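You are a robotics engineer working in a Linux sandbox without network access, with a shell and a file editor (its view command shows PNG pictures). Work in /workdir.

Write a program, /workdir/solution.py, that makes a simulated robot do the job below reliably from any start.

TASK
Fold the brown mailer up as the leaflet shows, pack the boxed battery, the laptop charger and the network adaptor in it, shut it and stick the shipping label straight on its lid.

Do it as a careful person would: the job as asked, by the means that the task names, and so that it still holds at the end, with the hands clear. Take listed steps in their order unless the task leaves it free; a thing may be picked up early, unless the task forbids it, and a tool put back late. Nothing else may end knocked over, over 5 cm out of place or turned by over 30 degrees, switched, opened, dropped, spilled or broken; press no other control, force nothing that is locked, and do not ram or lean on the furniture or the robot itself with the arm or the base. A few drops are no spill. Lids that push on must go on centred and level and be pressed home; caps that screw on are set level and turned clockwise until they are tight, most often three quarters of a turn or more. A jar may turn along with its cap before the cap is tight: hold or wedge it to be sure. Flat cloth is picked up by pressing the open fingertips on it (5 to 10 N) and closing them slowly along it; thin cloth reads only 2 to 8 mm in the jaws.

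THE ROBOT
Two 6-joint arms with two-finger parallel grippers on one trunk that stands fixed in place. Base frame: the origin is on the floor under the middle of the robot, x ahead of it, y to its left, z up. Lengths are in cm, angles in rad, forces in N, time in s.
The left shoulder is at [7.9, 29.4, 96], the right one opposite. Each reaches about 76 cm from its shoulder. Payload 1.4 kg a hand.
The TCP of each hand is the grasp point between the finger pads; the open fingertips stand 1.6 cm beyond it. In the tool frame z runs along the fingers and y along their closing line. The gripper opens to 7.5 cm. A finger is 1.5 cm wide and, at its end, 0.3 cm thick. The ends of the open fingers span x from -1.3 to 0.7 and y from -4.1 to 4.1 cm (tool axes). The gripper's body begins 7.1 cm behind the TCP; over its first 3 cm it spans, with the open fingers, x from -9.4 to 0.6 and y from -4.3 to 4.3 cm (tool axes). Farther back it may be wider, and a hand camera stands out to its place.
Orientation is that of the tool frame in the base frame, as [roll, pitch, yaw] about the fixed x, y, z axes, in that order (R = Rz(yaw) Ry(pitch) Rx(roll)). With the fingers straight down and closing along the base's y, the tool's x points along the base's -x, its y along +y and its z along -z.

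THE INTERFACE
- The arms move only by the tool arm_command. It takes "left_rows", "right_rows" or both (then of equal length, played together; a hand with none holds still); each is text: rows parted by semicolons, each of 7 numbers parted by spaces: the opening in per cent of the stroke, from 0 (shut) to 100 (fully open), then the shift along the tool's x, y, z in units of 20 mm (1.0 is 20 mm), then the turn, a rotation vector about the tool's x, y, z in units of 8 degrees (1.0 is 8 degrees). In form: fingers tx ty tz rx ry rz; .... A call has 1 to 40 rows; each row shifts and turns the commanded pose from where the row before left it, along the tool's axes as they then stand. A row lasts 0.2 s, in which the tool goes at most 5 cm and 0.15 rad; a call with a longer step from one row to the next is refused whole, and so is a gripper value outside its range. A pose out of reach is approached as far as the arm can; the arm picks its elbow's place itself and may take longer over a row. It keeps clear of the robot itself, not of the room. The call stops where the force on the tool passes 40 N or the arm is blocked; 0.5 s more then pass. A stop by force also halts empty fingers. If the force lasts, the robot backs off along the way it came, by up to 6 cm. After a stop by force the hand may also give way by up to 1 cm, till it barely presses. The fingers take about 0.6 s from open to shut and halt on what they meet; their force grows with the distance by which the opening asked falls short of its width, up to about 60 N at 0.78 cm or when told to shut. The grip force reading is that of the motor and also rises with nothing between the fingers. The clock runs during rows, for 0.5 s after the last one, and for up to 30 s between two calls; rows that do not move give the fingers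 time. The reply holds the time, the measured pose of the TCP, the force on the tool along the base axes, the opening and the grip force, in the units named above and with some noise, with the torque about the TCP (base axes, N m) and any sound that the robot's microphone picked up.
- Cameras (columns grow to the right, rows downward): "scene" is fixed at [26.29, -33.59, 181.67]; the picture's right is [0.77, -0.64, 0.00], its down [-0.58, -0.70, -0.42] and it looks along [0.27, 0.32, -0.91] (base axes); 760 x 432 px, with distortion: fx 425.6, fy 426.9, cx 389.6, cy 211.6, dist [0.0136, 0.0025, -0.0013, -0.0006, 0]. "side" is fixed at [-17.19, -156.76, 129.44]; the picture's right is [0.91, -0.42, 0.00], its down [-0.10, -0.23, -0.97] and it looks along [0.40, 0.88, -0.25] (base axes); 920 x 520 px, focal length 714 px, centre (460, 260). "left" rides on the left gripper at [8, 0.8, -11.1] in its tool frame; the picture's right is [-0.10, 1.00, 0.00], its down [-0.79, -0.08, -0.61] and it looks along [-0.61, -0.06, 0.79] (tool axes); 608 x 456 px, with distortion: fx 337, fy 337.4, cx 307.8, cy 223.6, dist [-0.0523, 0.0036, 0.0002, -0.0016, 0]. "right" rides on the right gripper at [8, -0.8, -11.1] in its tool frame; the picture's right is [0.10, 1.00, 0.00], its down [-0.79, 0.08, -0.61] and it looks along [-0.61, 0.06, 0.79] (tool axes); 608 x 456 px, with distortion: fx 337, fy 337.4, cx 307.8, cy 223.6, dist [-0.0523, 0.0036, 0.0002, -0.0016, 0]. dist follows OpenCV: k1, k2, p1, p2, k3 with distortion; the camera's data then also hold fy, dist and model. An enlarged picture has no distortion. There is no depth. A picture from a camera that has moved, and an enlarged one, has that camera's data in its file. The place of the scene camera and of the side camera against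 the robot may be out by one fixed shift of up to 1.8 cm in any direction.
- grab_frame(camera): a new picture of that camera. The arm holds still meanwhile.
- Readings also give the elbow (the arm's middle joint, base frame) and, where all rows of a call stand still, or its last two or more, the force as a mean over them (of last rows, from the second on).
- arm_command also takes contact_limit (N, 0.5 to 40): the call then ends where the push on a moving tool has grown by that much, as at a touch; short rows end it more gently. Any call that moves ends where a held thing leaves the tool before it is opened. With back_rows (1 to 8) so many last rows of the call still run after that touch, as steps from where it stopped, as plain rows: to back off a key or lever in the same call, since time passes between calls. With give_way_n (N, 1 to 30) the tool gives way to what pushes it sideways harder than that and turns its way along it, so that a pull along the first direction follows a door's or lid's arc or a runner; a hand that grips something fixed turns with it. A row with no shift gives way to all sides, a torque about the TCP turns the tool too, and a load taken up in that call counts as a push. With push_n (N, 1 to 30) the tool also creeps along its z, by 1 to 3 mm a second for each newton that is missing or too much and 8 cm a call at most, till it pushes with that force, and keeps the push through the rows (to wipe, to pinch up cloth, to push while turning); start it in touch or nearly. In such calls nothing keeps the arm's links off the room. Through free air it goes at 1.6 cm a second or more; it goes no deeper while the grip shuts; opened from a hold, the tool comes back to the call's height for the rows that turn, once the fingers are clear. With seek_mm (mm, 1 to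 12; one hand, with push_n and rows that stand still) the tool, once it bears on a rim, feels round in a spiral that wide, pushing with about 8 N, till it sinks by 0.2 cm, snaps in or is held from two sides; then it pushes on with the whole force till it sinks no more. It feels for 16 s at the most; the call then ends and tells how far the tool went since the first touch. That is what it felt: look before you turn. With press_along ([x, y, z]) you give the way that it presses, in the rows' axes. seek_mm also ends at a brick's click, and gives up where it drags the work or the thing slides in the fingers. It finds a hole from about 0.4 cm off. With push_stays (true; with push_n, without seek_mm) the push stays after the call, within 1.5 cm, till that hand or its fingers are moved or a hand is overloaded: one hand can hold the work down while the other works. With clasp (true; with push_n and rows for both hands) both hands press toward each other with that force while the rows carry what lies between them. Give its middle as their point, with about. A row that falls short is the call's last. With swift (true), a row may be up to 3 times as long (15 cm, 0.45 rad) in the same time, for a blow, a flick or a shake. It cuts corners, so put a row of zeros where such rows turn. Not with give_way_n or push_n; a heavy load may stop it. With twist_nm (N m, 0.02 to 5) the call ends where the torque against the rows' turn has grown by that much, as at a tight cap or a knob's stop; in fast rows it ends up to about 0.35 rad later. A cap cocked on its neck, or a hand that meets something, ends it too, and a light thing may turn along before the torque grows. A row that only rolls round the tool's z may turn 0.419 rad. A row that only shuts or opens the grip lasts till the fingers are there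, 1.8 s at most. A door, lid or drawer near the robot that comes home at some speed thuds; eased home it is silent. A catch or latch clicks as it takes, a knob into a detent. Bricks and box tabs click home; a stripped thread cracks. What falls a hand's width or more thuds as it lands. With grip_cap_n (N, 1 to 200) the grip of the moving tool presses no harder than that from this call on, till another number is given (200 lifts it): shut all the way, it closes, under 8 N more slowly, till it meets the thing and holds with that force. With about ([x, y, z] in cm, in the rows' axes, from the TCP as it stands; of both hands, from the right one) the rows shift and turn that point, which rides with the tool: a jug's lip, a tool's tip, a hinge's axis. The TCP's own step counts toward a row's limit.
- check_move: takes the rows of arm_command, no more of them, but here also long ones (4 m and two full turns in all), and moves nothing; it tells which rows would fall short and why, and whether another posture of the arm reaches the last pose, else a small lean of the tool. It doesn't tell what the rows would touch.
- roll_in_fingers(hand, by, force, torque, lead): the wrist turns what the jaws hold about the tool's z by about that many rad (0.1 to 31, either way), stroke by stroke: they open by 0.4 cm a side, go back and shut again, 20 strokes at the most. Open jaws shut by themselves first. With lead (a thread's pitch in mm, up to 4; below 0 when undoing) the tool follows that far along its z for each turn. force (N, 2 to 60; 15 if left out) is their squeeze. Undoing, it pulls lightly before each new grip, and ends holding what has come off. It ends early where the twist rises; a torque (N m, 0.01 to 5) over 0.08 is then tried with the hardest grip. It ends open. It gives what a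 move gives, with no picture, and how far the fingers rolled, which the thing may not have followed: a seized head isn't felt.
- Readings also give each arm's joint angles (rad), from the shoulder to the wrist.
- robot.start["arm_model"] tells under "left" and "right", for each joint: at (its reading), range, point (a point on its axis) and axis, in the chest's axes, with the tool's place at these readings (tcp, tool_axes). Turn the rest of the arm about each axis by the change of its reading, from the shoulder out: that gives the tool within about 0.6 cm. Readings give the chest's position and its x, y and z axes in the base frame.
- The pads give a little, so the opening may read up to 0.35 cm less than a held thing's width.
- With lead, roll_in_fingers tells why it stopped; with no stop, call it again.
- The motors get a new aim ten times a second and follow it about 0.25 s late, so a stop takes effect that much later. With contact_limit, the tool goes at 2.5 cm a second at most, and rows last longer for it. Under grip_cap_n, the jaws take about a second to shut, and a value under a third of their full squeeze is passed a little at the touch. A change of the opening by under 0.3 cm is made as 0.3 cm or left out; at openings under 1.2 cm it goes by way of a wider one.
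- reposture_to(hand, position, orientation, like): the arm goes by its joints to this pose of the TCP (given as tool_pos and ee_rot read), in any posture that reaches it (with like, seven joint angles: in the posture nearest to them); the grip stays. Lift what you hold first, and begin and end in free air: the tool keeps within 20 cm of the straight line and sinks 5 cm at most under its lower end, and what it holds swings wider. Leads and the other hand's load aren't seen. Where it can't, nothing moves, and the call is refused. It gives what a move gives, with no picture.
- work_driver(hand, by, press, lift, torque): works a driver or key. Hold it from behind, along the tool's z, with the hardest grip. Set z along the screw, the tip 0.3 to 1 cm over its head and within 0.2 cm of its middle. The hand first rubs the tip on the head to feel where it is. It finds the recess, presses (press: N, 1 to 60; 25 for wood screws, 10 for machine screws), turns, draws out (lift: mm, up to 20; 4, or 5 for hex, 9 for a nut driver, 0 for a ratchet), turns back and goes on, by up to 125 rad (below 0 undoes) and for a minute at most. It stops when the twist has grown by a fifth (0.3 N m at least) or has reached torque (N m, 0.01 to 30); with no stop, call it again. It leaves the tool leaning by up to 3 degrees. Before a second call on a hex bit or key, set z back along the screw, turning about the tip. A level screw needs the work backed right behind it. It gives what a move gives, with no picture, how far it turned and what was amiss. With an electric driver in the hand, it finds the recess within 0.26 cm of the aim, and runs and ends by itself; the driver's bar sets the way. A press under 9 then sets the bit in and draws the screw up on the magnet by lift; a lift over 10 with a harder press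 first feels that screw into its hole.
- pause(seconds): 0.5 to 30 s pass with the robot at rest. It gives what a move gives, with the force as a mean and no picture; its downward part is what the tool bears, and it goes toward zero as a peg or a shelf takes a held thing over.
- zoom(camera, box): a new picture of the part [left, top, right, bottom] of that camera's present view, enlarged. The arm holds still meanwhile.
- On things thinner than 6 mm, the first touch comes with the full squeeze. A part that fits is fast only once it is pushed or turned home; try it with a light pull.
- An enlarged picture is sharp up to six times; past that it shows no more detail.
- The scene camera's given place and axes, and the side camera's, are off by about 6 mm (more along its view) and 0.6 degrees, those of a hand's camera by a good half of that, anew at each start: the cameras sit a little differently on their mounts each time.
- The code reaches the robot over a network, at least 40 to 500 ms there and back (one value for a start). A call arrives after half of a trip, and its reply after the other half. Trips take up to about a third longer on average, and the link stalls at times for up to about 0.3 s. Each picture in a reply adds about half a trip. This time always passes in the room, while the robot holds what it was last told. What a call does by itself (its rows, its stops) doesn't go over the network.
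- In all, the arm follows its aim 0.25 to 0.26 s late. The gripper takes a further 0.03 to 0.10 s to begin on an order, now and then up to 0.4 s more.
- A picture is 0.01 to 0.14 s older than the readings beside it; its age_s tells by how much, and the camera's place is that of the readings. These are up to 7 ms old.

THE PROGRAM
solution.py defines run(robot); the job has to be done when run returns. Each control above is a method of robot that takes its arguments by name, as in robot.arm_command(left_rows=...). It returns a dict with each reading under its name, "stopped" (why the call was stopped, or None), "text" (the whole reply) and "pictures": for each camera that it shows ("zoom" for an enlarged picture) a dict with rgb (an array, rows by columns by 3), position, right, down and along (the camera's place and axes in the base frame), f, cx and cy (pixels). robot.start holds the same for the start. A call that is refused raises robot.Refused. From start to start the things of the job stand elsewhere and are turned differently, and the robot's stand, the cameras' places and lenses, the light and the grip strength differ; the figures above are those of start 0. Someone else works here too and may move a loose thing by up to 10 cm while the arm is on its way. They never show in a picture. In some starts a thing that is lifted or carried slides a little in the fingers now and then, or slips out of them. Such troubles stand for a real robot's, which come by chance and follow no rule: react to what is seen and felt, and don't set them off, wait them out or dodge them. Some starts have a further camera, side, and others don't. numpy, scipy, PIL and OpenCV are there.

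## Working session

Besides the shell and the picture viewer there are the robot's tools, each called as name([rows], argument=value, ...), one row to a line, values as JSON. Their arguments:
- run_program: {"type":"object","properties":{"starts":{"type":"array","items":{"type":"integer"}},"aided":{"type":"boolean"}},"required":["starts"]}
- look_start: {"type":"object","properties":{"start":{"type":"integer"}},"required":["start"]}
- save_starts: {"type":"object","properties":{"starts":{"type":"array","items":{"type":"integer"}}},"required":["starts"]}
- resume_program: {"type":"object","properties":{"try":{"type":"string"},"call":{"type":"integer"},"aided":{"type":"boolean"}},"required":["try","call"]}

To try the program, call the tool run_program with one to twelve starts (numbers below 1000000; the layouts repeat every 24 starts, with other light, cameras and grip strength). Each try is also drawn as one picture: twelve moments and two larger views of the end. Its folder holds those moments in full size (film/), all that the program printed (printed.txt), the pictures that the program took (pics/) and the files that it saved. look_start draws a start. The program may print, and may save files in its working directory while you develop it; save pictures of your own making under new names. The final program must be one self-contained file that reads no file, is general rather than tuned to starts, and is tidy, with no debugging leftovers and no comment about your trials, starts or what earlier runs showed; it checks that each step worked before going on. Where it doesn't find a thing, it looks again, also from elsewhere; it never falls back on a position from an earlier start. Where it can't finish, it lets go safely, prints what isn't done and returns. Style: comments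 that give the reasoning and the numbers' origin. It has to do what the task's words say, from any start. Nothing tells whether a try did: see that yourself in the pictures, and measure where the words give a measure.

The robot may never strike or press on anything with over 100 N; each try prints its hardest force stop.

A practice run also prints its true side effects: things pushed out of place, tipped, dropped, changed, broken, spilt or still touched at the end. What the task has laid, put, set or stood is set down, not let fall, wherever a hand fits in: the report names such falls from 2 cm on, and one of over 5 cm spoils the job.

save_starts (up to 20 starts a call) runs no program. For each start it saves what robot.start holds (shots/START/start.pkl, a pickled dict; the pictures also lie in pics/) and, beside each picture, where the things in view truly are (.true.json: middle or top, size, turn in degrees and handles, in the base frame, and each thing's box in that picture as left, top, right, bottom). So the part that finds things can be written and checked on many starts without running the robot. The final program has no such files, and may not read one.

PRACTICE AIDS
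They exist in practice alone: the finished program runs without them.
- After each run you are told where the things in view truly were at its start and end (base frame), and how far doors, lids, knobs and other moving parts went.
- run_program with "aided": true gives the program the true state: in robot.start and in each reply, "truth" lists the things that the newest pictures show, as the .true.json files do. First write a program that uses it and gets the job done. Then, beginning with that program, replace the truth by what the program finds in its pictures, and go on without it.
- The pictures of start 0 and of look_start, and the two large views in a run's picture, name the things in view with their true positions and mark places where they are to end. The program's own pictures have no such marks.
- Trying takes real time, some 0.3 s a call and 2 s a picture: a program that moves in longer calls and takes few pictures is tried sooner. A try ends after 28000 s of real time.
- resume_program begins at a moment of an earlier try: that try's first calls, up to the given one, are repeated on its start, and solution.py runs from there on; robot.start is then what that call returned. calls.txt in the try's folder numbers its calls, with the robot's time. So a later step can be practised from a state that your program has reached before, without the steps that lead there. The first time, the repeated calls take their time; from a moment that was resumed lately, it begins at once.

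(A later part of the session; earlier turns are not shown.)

```bash
cd /workdir; wc -l src/* exp/*; cat src/30_motion*
```

```text
   210 src/10_geom.py
    82 src/20_mailer.py
    65 src/25_body.py
   180 src/28_vision.py
   181 src/30_motion.py
   162 src/40_cell.py
   230 src/45_survey.py
   145 src/48_track.py
   159 src/50_hand.py
   187 src/53_items.py
   169 src/56_place.py
   360 src/60_fold.py
    81 src/65_pack.py
   153 src/70_close.py
   156 src/80_label.py
    54 src/90_run.py
    15 exp/a.py
     6 exp/c.py
    84 exp/dbg.py
    17 exp/k.py
     9 exp/l.py
    23 exp/l2.py
    31 exp/l3.py
     5 exp/r.py
     7 exp/sv.py
    26 exp/trk.py
  2797 total


# ---------------------------------------------------------------------------
# Moving the arms. Their joints are springs, so a push is made by commanding
# each joint past its place by the torque wanted over its stiffness.
# ---------------------------------------------------------------------------
STIFFNESS = np.array([80.0, 80.0, 80.0, 10.0, 10.0, 10.0])  # N m/rad, from the tool's give against the table
TIP = np.array([0.0, 0.0, 1.6])
STROKE = 0.075  # cm of opening for one per cent
NO_PUSH = np.zeros(6)
LEVERS = np.array([45.0, 45.0, 35.0, 22.0, 18.0, 12.0])  # about how many cm the hand goes for a radian of each joint


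def jacobian(side, q):
    """Metres that the fingertips move, and hundredths of a radian that they turn, for a radian of each joint."""
    frames = chain(side, q)
    tip = apply(frames[-1], TIP)
    axes = np.array([F[:3, :3] @ axis for F, axis in zip(frames, JOINT_AXES)])
    return np.hstack([np.cross(axes, [tip - F[:3, 3] for F in frames[:6]]), axes]).T / 100


def wrench(T, force, point):
    """A force at a point of the tool, as a force at the fingertips and a moment (N cm)."""
    return np.concatenate([force, np.cross(T[:3, :3] @ (point - TIP), force)])


class Calibration:
    """How an arm truly stands: zero errors of its joints, a small tilt and shift of its foot,
    and the seat of its camera. The spreads follow the errors that the robot's description names."""
    SPREAD = np.array([rad(2)] * 6 + [rad(0.7)] * 2 + [0.7] * 3 + [rad(0.25)] * 3 + [0.2] * 3)

    def __init__(self, side, x=np.zeros(17)):
        self.side, self.x, self.offsets = side, x, x[:6]
        self.foot = shifted(about(SHOULDER[side], [x[6], x[7], 0]), x[8:11])
        self.seat = pose(rot(x[11:14]), x[14:17])

    def true_pose(self, reading):
        return self.foot @ chain(self.side, solve_arm(self.side, reading)[0] + self.offsets)[-1]

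    def camera_pose(self, reading, given):
        return self.true_pose(reading) @ inv(reading) @ given @ self.seat

    def command(self, T, push):
        q = solve_arm(self.side, inv(self.foot) @ T)[0] - self.offsets
        if push.any():
            q = q + jacobian(self.side, q).T @ push / STIFFNESS
        return chain(self.side, np.clip(q, JOINT_LOW + 0.02, JOINT_HIGH - 0.02))[-1]


class Halted(Trouble):
    """The robot ended a move early."""


class Arms:
    """A waypoint is a true tool pose, or a tuple of that, a push (N; None for none) and perhaps an opening (%)."""

    def __init__(self, robot):
        self.robot, self.reply, self.clicked = robot, robot.start, False
        self.astray = set()  # arms whose commanded pose is no longer known exactly
        self.cal = {s: Calibration(s) for s in SIDES}
        self.cmd = {s: self.reading(s) for s in SIDES}
        self.aim = dict(self.cmd)
        self.push = {s: NO_PUSH for s in SIDES}
        self.opening = {s: min(self.width(s) / STROKE, 100) for s in SIDES}

    def reading(self, side):
        R = Rotation.from_euler("xyz", self.reply[side + "_ee_rot"]).as_matrix()
        return pose(R, self.reply[side + "_tool_pos"])

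    def at(self, side):
        return self.cal[side].true_pose(self.reading(side))

    def lag(self, side, tip=TIP):
        """From where a point of the tool is to where it should be."""
        return apply(self.aim[side], tip) - apply(self.at(side), tip)

    def width(self, side):
        return self.reply[side + "_gripper_width"]

    def calibrate(self, side, cal):
        self.cal[side] = cal
        self.aim[side] = cal.true_pose(self.cmd[side])

    def note(self, reply):
        self.reply = reply
        self.clicked |= bool(re.search("heard.*click", reply["text"]))

    def wait(self, seconds):
        self.note(self.robot.pause(seconds=seconds))

    def relax(self, side):
        """Rows are steps from the last command, which is unknown after a stop; this names an absolute pose again."""
        T = self.reading(side)
        self.astray.discard(side)
        try:
            self.note(self.robot.reposture_to(hand=side, position=T[:3, 3].tolist(),
                                              orientation=Rotation.from_matrix(T[:3, :3]).as_euler("xyz").tolist()))
        except self.robot.Refused:
            pass
        self.cmd[side], self.aim[side], self.push[side] = T, self.cal[side].true_pose(T), NO_PUSH

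    def steps(self, side, waypoints, speed, opening=None):
        """Waypoints cut up into (pose, push, opening) for each row of 0.2 s."""
        out, A, F = [], self.aim[side], self.push[side]
        g = self.opening[side] if opening is None else opening
        for waypoint in waypoints:
            B, G, h = (*waypoint, g)[:3] if isinstance(waypoint, tuple) else (waypoint, None, g)
            G = NO_PUSH if G is None else np.concatenate([G, np.zeros(6 - len(G))])
            n = math.ceil(max(np.linalg.norm(B[:3, 3] - A[:3, 3]) / (speed * 0.2), np.linalg.norm((G - F)[:3]) / 2.5,
                              np.linalg.norm(rotvec(A[:3, :3].T @ B[:3, :3])) / min(0.13, 0.03 + speed * 0.01),
                              abs(h - g) / 12, 1) - 1e-6)
            out += [(blend(A, B, t), F + (G - F) * t, g + (h - g) * t) for t in np.arange(1, n + 1) / n]
            A, F, g = B, G, h
        return out

    def send(self, todo, options):
        """One call with as many of the steps as fit; gives the number of the step that each row belongs to."""
        rows, owners = {s: [] for s in todo[0]}, []
        for k, step in enumerate(todo):
            goals = {s: self.cal[s].command(T, push) for s, (T, push, _) in step.items()}
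            # The interface takes 40 rows of up to 5 cm and 0.15 rad.
            n = math.ceil(max(max(np.linalg.norm(D[:3, 3]) / 4.5, np.linalg.norm(rotvec(D[:3, :3])) / 0.14, 1)
                              for D in (inv(self.cmd[s]) @ goal for s, goal in goals.items())))
            if owners and len(owners) + n > 40:
                break
            for s, goal in goals.items():
                for left in range(n, 0, -1):
                    D = inv(self.cmd[s]) @ blend(self.cmd[s], goal, 1 / left)
                    row = [np.clip(step[s][2], 0, 100), *(D[:3, 3] / 2.0), *(rotvec(D[:3, :3]) / rad(8))]
                    rows[s].append(" ".join("%.5f" % v for v in row))
                    self.cmd[s] = self.cmd[s] @ D
                self.cmd[s] = goal
                self.aim[s], self.push[s], self.opening[s] = step[s]
            owners += [k] * n
        self.note(self.robot.arm_command(**{s + "_rows": ";".join(r) for s, r in rows.items()}, **options))
        return owners

    def play(self, plans, carrying=False, **options):
        todo = [{s: plan[min(k, len(plan) - 1)] for s, plan in plans.items()}
                for k in range(max(map(len, plans.values())))]
        while todo:
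            owners = self.send(todo, options)
            # The robot trims rows that come near its own body. A little of that does no harm to the soft arm's work.
            trimmed = [float(cm) for cm in re.findall(r"short by ([\d.]+) cm", self.reply["text"])]
            self.astray.update(plans if trimmed else ())
            stopped = self.reply["stopped"] or ("a row fell short" if max(trimmed, default=0) > 1.5 else None)
            if not stopped:
                todo = todo[owners[-1] + 1:]
            elif "left the tool" in stopped and not carrying:
                # The robot takes a panel that springs off a finger for a lost load. Both arms then stand
                # where they stopped, so the idle one has to take up its push again.
                row = re.search(r"row (\d+)", stopped)
                done = owners[min(int(row.group(1)), len(owners)) - 1 if row else -1]
                idle = {s: (self.aim[s], self.push[s], self.opening[s]) for s in SIDES}
                todo = [{**idle, **step} for step in todo[done:]]
                self.cmd = {s: self.reading(s) for s in SIDES}
            else:
                for s in SIDES:
                    self.relax(s)
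                raise Halted(stopped)

    def move(self, side, waypoints, speed=15, opening=None, **options):
        self.play({side: self.steps(side, waypoints, speed, opening)}, **options)

    def move_both(self, waypoints_of, speed=15, opening=None):
        self.play({s: self.steps(s, waypoints_of(s), speed, opening) for s in SIDES})

    def set_opening(self, side, opening, rows=3, **options):
        self.move(side, [(self.aim[side], self.push[side])] * rows, opening=opening, **options)

    def settle(self, side, **options):
        """Take out the arm's sag and the lag from its friction; gives the push that does it."""
        for _ in range(2):
            lag = self.lag(side)
            if np.linalg.norm(lag) > 0.15:
                self.move(side, [(self.aim[side], self.push[side][:3] + lag * (2, 2, 3.5))] * 2, **options)
        return self.push[side][:3]

    def balls(self, side):
        """Where the arm is now."""
        return arm_balls(side, solve_arm(side, self.at(side))[0], hand_balls(side, self.width(side) / STROKE))
```

```bash
cd /workdir; cat src/40_cell* src/50_hand*
```

```text
# ---------------------------------------------------------------------------
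# The work cell: what is known to lie where, looking at it, and getting round it
# ---------------------------------------------------------------------------
def home_pose(side, y=36):
    """High up in front of the arm's own shoulder, where it hides little of the table."""
    return pose(frame([0.2, 0, -1], [-1, 0, 0]), (27, y if side == "left" else -y, 97))


class Cell:
    def __init__(self, robot):
        self.robot, self.arms = robot, Arms(robot)
        self.rng = np.random.default_rng(0)
        self.overhead = View(robot.start["pictures"]["scene"])
        self.overhead_error = np.zeros(6)
        self.table = (20.0, 90.0, -60.0, 60.0)  # least and greatest x and y
        self.B, self.angles = None, dict.fromkeys(CREASES, 0.0)
        self.items, self.label, self.leaflet = {}, None, []
        self.packed = []
        self.pinching, self.pinched = None, None  # the hand that holds the mailer, and by which panel
        self.holding = None  # the hand that carries an item
        self.needs = []  # pairs of a side and a pose at the mailer that the present step calls for

    # ----- pictures -----
    def overhead_pose(self, given, error):
        return shifted(about(given[:3, 3], error[:3]), error[3:]) @ given

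    def mask_robot(self, view, own=None):
        for side in SIDES:
            upper = placed(chain(side, solve_arm(side, self.arms.at(side))[0])[1], UPPER_ARM)
            view.hide(np.vstack([self.arms.balls(side), upper]) + (0, 0, 0, 0.1 if side == own else 0.8))
        if own:
            view.clear[max(0, round(view.c[1] + 0.31 * view.f[1])):] = 0  # the gripper's rails
        return view

    def look_down(self, points=None):
        """A picture from the scene camera, enlarged to these points."""
        if points is None:
            view = View(self.robot.grab_frame(camera="scene")["pictures"]["scene"])
        else:
            pixels = self.overhead.project(points, self.overhead_pose(self.overhead.T, self.overhead_error))
            low = np.clip(pixels.min(0) - 8, 0, self.overhead.size - 40)
            high = np.clip(pixels.max(0) + 8, low + 40, self.overhead.size)
            view = View(self.robot.zoom(camera="scene", box=[*low.tolist(), *high.tolist()])["pictures"]["zoom"])
        view.given, view.whole = view.T, points is None
        view.T = self.overhead_pose(view.given, self.overhead_error)
        return self.mask_robot(view)

    def look_from(self, side):
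        """A picture from a hand's camera, once the arm has come to rest."""
        self.arms.wait(0.5)
        view = View(self.robot.grab_frame(camera=side)["pictures"][side])
        view.given, view.reading = view.T, self.arms.reading(side)
        view.T = self.arms.cal[side].camera_pose(view.reading, view.given)
        return self.mask_robot(view, side)

    # ----- keeping clear -----
    def fixtures(self):
        return self.leaflet + ([] if self.label is None else feeder_parts(self.label))

    def obstacles(self, without=()):
        parts = self.fixtures() + [(FEEDER, pose())]  # a stand-in on the floor, so that there is always one
        if "label" in without:
            parts = [part for part in parts if part[0] is not LABEL]
        if self.B is not None and "mailer" not in without:
            parts += mailer_parts(self.B, self.angles)
        return planes_of(parts + [p for name, T in self.items.items() if name not in without for p in item_parts(name, T)])

    def clearance(self, side, opening, without=(), load=None, working=False):
        """A function that tells how far the arm stays from everything, given its joint angles.
        At work the fingertips may touch the table, gaps near them count for more, and the other arm is left out."""
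        planes, other = self.obstacles(without), self.arms.balls(OTHER[side])
        hand = np.vstack([hand_balls(side, opening)] + ([] if load is None else [load]))
        from_tips = np.linalg.norm(np.abs(hand[:, :3] - TIP) - (0, opening * STROKE / 2, 0), axis=1)
        from_tips = np.pad(from_tips, (0, len(WRIST) + len(WRIST_LINK) + len(FOREARM)), constant_values=99)
        weight = 1 / np.clip(from_tips / 8, 0.3, 1) if working else 1

        def gap(q):
            balls = arm_balls(side, q, hand)
            _, y, z, r = balls.T
            table = z - r - TABLE_Z + 9 * working * (from_tips < 2)
            # Walls and furniture may stand right beside the table.
            room = 6 + min((y - r).min() - self.table[2], self.table[3] - (y + r).max())
            return min((np.minimum(gaps(balls, planes), table) * weight).min(), gap_to_trunk(balls) + 1, room,
                       np.inf if working else gap_between(balls, other) - 2)
        return gap

    def rater(self, side, opening, without=()):
        """A function that rates working poses by their least margin (cm; 1 rad to a joint's end counts as 15)."""
        gap = self.clearance(side, opening, without, working=True)

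        def rate(poses):
            solved = [solve_arm(side, T) for T in poses]
            room = 15 * min(room for _, room in solved)
            return room if room < 0 else min(room, *(gap(q) for q, _ in solved))
        return rate

    def go(self, side, T, opening=None, margin=2.5, speed=22, without=(), load=None):
        """Through free air to a pose, along straight lines in joint space, which never leave the arm's reach."""
        opening = self.arms.opening[side] if opening is None else opening
        if side in self.arms.astray:
            self.arms.relax(side)
        gap, start = self.clearance(side, opening, without, load), self.arms.aim[side]
        ends = [solve_arm(side, E)[0] for E in (start, T)]
        if solve_arm(side, T)[1] < 0:
            raise Trouble("the %s hand can't reach its work" % side)
        tight = [gap(q) for q in ends]

        def free(q):
            # Close to either end the way may be as narrow as that end is.
            return gap(q) > min(margin, *(g - 0.3 + 0.15 * np.linalg.norm((q - e) * LEVERS) for g, e in zip(tight, ends)))

        def line(a, b, step):
            return np.linspace(a, b, math.ceil(np.linalg.norm((b - a) * LEVERS) / step) + 1)[1:]

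        nodes = list(ends)
        for E, d in itertools.product((start, T), (3, 7, 14)):
            for way in (UP, -E[:3, 2], UP - E[:3, 2], (-1, 0, 1), (0, 1 if side == "left" else -1, 0.5)):
                nodes.append(solve_arm(side, shifted(E, unit(way) * d))[0])
        nodes.append(solve_arm(side, home_pose(side))[0])
        route = None
        for extra in (0, 80):
            nodes += [nodes[self.rng.integers(len(nodes))] + self.rng.normal(0, 8, 6) / LEVERS for _ in range(extra)]
            nodes = ends + [q for q in nodes[2:] if solve_arm(side, chain(side, q)[-1])[1] > 0.1 and free(q)]
            route = route or cheapest_route(nodes, LEVERS, lambda a, b: all(map(free, line(a, b, 1.5))))
        if route is None:
            raise Trouble("the %s hand finds no free way" % side)
        waypoints = []
        for a, b in zip(route, route[1:]):
            # The arm cuts corners, so it rests for a row at each.
            waypoints += [chain(side, q)[-1] for q in (*line(a, b, speed * 0.19), b)]
        self.arms.move(side, waypoints + [T], speed, opening, carrying=load is not None)
        if np.linalg.norm(self.arms.lag(side)) > 2:
            self.arms.relax(side)
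            raise Halted("the %s hand did not get where it was sent" % side)

    def go_home(self, side):
        if np.linalg.norm(self.arms.aim[side] - home_pose(side)) > 0.1:
            self.go(side, home_pose(side), speed=25)

    def back_off(self):
        """After trouble: let go of everything, and draw both hands out along their fingers and away."""
        self.pinching = None
        for side in SIDES:
            for _ in range(3):
                try:
                    if self.holding == side:
                        self.holding, T = None, self.arms.aim[side]
                        if self.arms.width(side) > 1:
                            down = UP * (TABLE_Z + 0.7 - apply(T, TIP)[2])
                            self.arms.move(side, [shifted(T, down)], 3, contact_limit=12)
                    if self.arms.aim[side][2, 3] < TABLE_Z + 21:
                        self.arms.move(side, [self.arms.at(side)], 6)
                        if self.arms.width(side) > 0.15:
                            self.arms.set_opening(side, min(self.arms.width(side) / STROKE + 15, 100))
                        T = self.arms.aim[side]
                        self.arms.move(side, [shifted(T, -T[:3, 2] * 3), shifted(T, UP * 2 - T[:3, 2] * 6)], 6)
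                    self.go_home(side)
                    break
                except Trouble:
                    continue


# ---------------------------------------------------------------------------
# Working at the mailer. It is symmetric, so every move is written for the
# right hand in the mailer's frame and is mirrored for the left one. The leans
# come from a search for the most room between hand, panels and joint limits.
# ---------------------------------------------------------------------------
MIRROR, FLIP = np.diag([-1.0, 1, 1, 1]), np.diag([1.0, -1, 1, 1])
X, Y = np.eye(3)[:2]
UPRIGHT = {"front": 89, "back": 89}


def axes(tx, ty, az):
    """A lean: the fingers point down, swung tx degrees toward +X and ty toward +Y;
    the camera stands toward the front (az = 0), the right (90) or the left (-90)."""
    return rot([rad(ty), -rad(tx), 0]) @ frame(-UP, [math.sin(rad(az)), -math.cos(rad(az)), 0])


def tool(point, lean, tip=TIP):
    """The tool's pose that brings a point of it, by default the fingertips, to a point."""
    R = axes(*lean) if np.ndim(lean) == 1 else lean
    return pose(R, point - R @ tip)


def one_finger(point, lean, opening, toward):
    """The same for the pad of the finger that stands toward a direction."""
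    return tool(point, lean, TIP + Y * opening * STROKE / 2 * np.sign(tool(point, lean)[:3, 1] @ toward))


def on_panel(name, point, angles):
    return apply(panel_frames(angles)[name], point)


def mirror(side, T):
    return T if side == "right" else MIRROR @ T @ FLIP


class Hand:
    def __init__(self, cell, side):
        self.cell, self.arms, self.side = cell, cell.arms, side

    @property
    def other(self):
        return Hand(self.cell, OTHER[self.side])

    @property
    def aim(self):
        return mirror(self.side, inv(self.cell.B) @ self.arms.aim[self.side])

    @property
    def at(self):
        return mirror(self.side, inv(self.cell.B) @ self.arms.at(self.side))

    def lag(self, tip=TIP):
        return apply(self.aim, tip) - apply(self.at, tip)

    def own(self, part):
        return self.side + " " + part

    def placed(self, waypoint):
        if not isinstance(waypoint, tuple):
            return self.cell.B @ mirror(self.side, waypoint)
        T, push, *opening = waypoint
        if push is not None:
            push = np.reshape(push, (-1, 3))
            push = push * (1 if self.side == "right" else np.array([[-1, 1, 1], [1, -1, -1]])[:len(push)])
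            push = (push @ self.cell.B[:3, :3].T).ravel()
        return (self.placed(T), push, *opening)

    def move(self, waypoints, speed=15, opening=None, **options):
        self.arms.move(self.side, [self.placed(w) for w in waypoints], speed, opening, **options)

    def go(self, T, opening, **options):
        if solve_arm(self.side, self.placed(T))[1] < 0:
            self.cell.needs.append((self.side, T))  # the next try begins by making room for it
        self.cell.go(self.side, self.placed(T), opening, **options)

    def set_opening(self, opening, rows=3, **options):
        self.arms.set_opening(self.side, opening, rows, **options)

    def draw_off(self, step, speed=12):
        """Take the push off, then step away."""
        self.move([self.aim, shifted(self.aim, step)], speed)

    def leave(self, step):
        self.draw_off(step)
        self.cell.go_home(self.side)

    def press(self, T, force, opening=0, above=4):
        """Hold the card down on the table with the fingertips."""
        self.go(shifted(T, UP * above), opening, margin=1.5)
        self.move([shifted(T, UP * 1.2), T, (T, -force * UP)], 6)


class Fold:
    """Turning a crease with fingertips that bear on one point of a panel beyond it. The moment (N cm) is what
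    the crease resists with at a right angle. Card springs back to about 0.57 of the angle it was bent to."""

    def __init__(self, crease, panel, point, leans, moment, rest=(), tip=TIP):
        self.crease, self.panel, self.point, self.leans, self.tip = crease, panel, point, leans, tip
        self.rest = dict(rest)
        _, pivot, axis, _ = PANELS[crease]
        self.force = moment / abs(np.cross([*axis, 0], np.subtract(point, [*pivot, 0]))[2])

    def frame(self, angle):
        return panel_frames({**self.rest, self.crease: angle})[self.panel]

    def pose(self, angle):
        point = apply(self.frame(angle), self.point)
        point[2] = max(point[2], 0.25)
        return tool(point, between(angle, list(self.leans), list(self.leans.values())), self.tip)

    def at(self, angle, effort):
        return self.pose(angle), self.frame(angle)[:3, 2] * self.force * effort

    def sweep(self, *marks):
        """Waypoints every 6 degrees through marks of (angle, share of the moment)."""
        return [self.at(*mark) for a, b in zip(marks, marks[1:])
                for mark in np.linspace(a, b, int(abs(b[0] - a[0]) / 6) + 2)]

    def lead(self, hand, first, last, efforts, most=14):
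        """A sweep in stages, each of which adds to the push what the hand lagged behind in the one before."""
        extra = np.zeros(3)

        def pushed(angle):
            T, push = self.at(angle, np.interp(angle, *efforts))
            push = push + self.frame(angle)[:3, :3] @ extra
            return T, push * min(1, most / np.linalg.norm(push))

        stages = np.linspace(first, last, math.ceil(abs(last - first) / 15) + 1)
        for a, b in zip(stages, stages[1:]):
            for attempt in range(3):
                hand.move([pushed(c) for c in (np.linspace(a, b, 4)[1:] if attempt == 0 else [b])], 8)
                lag = hand.lag(self.tip) @ self.frame(b)[:3, :3]
                extra += 2 * (lag - np.clip(lag, -0.15, 0.15))
                if np.linalg.norm(lag) < 0.6:
                    break


def until(cell, what, done, attempt, look, tries=3):
    """Do a step, look at what came of it, and do it again if need be."""
    for count in range(tries):
        try:
            if count and cell.needs:
                make_room(cell, cell.needs)
            attempt(count)
        except Trouble as trouble:
            note("again", what, trouble)
            cell.back_off()
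        look()
        if done():
            return
    raise Trouble("could not " + what)


def fold_until(cell, what, least, others, attempt):
    """The same for a step that has to leave some creases at no less than some angles, and may move others."""
    until(cell, what, lambda: all(cell.angles[name] >= angle for name, angle in least.items()), attempt,
          lambda: inspect(cell, [*least, *others]), 4)
```

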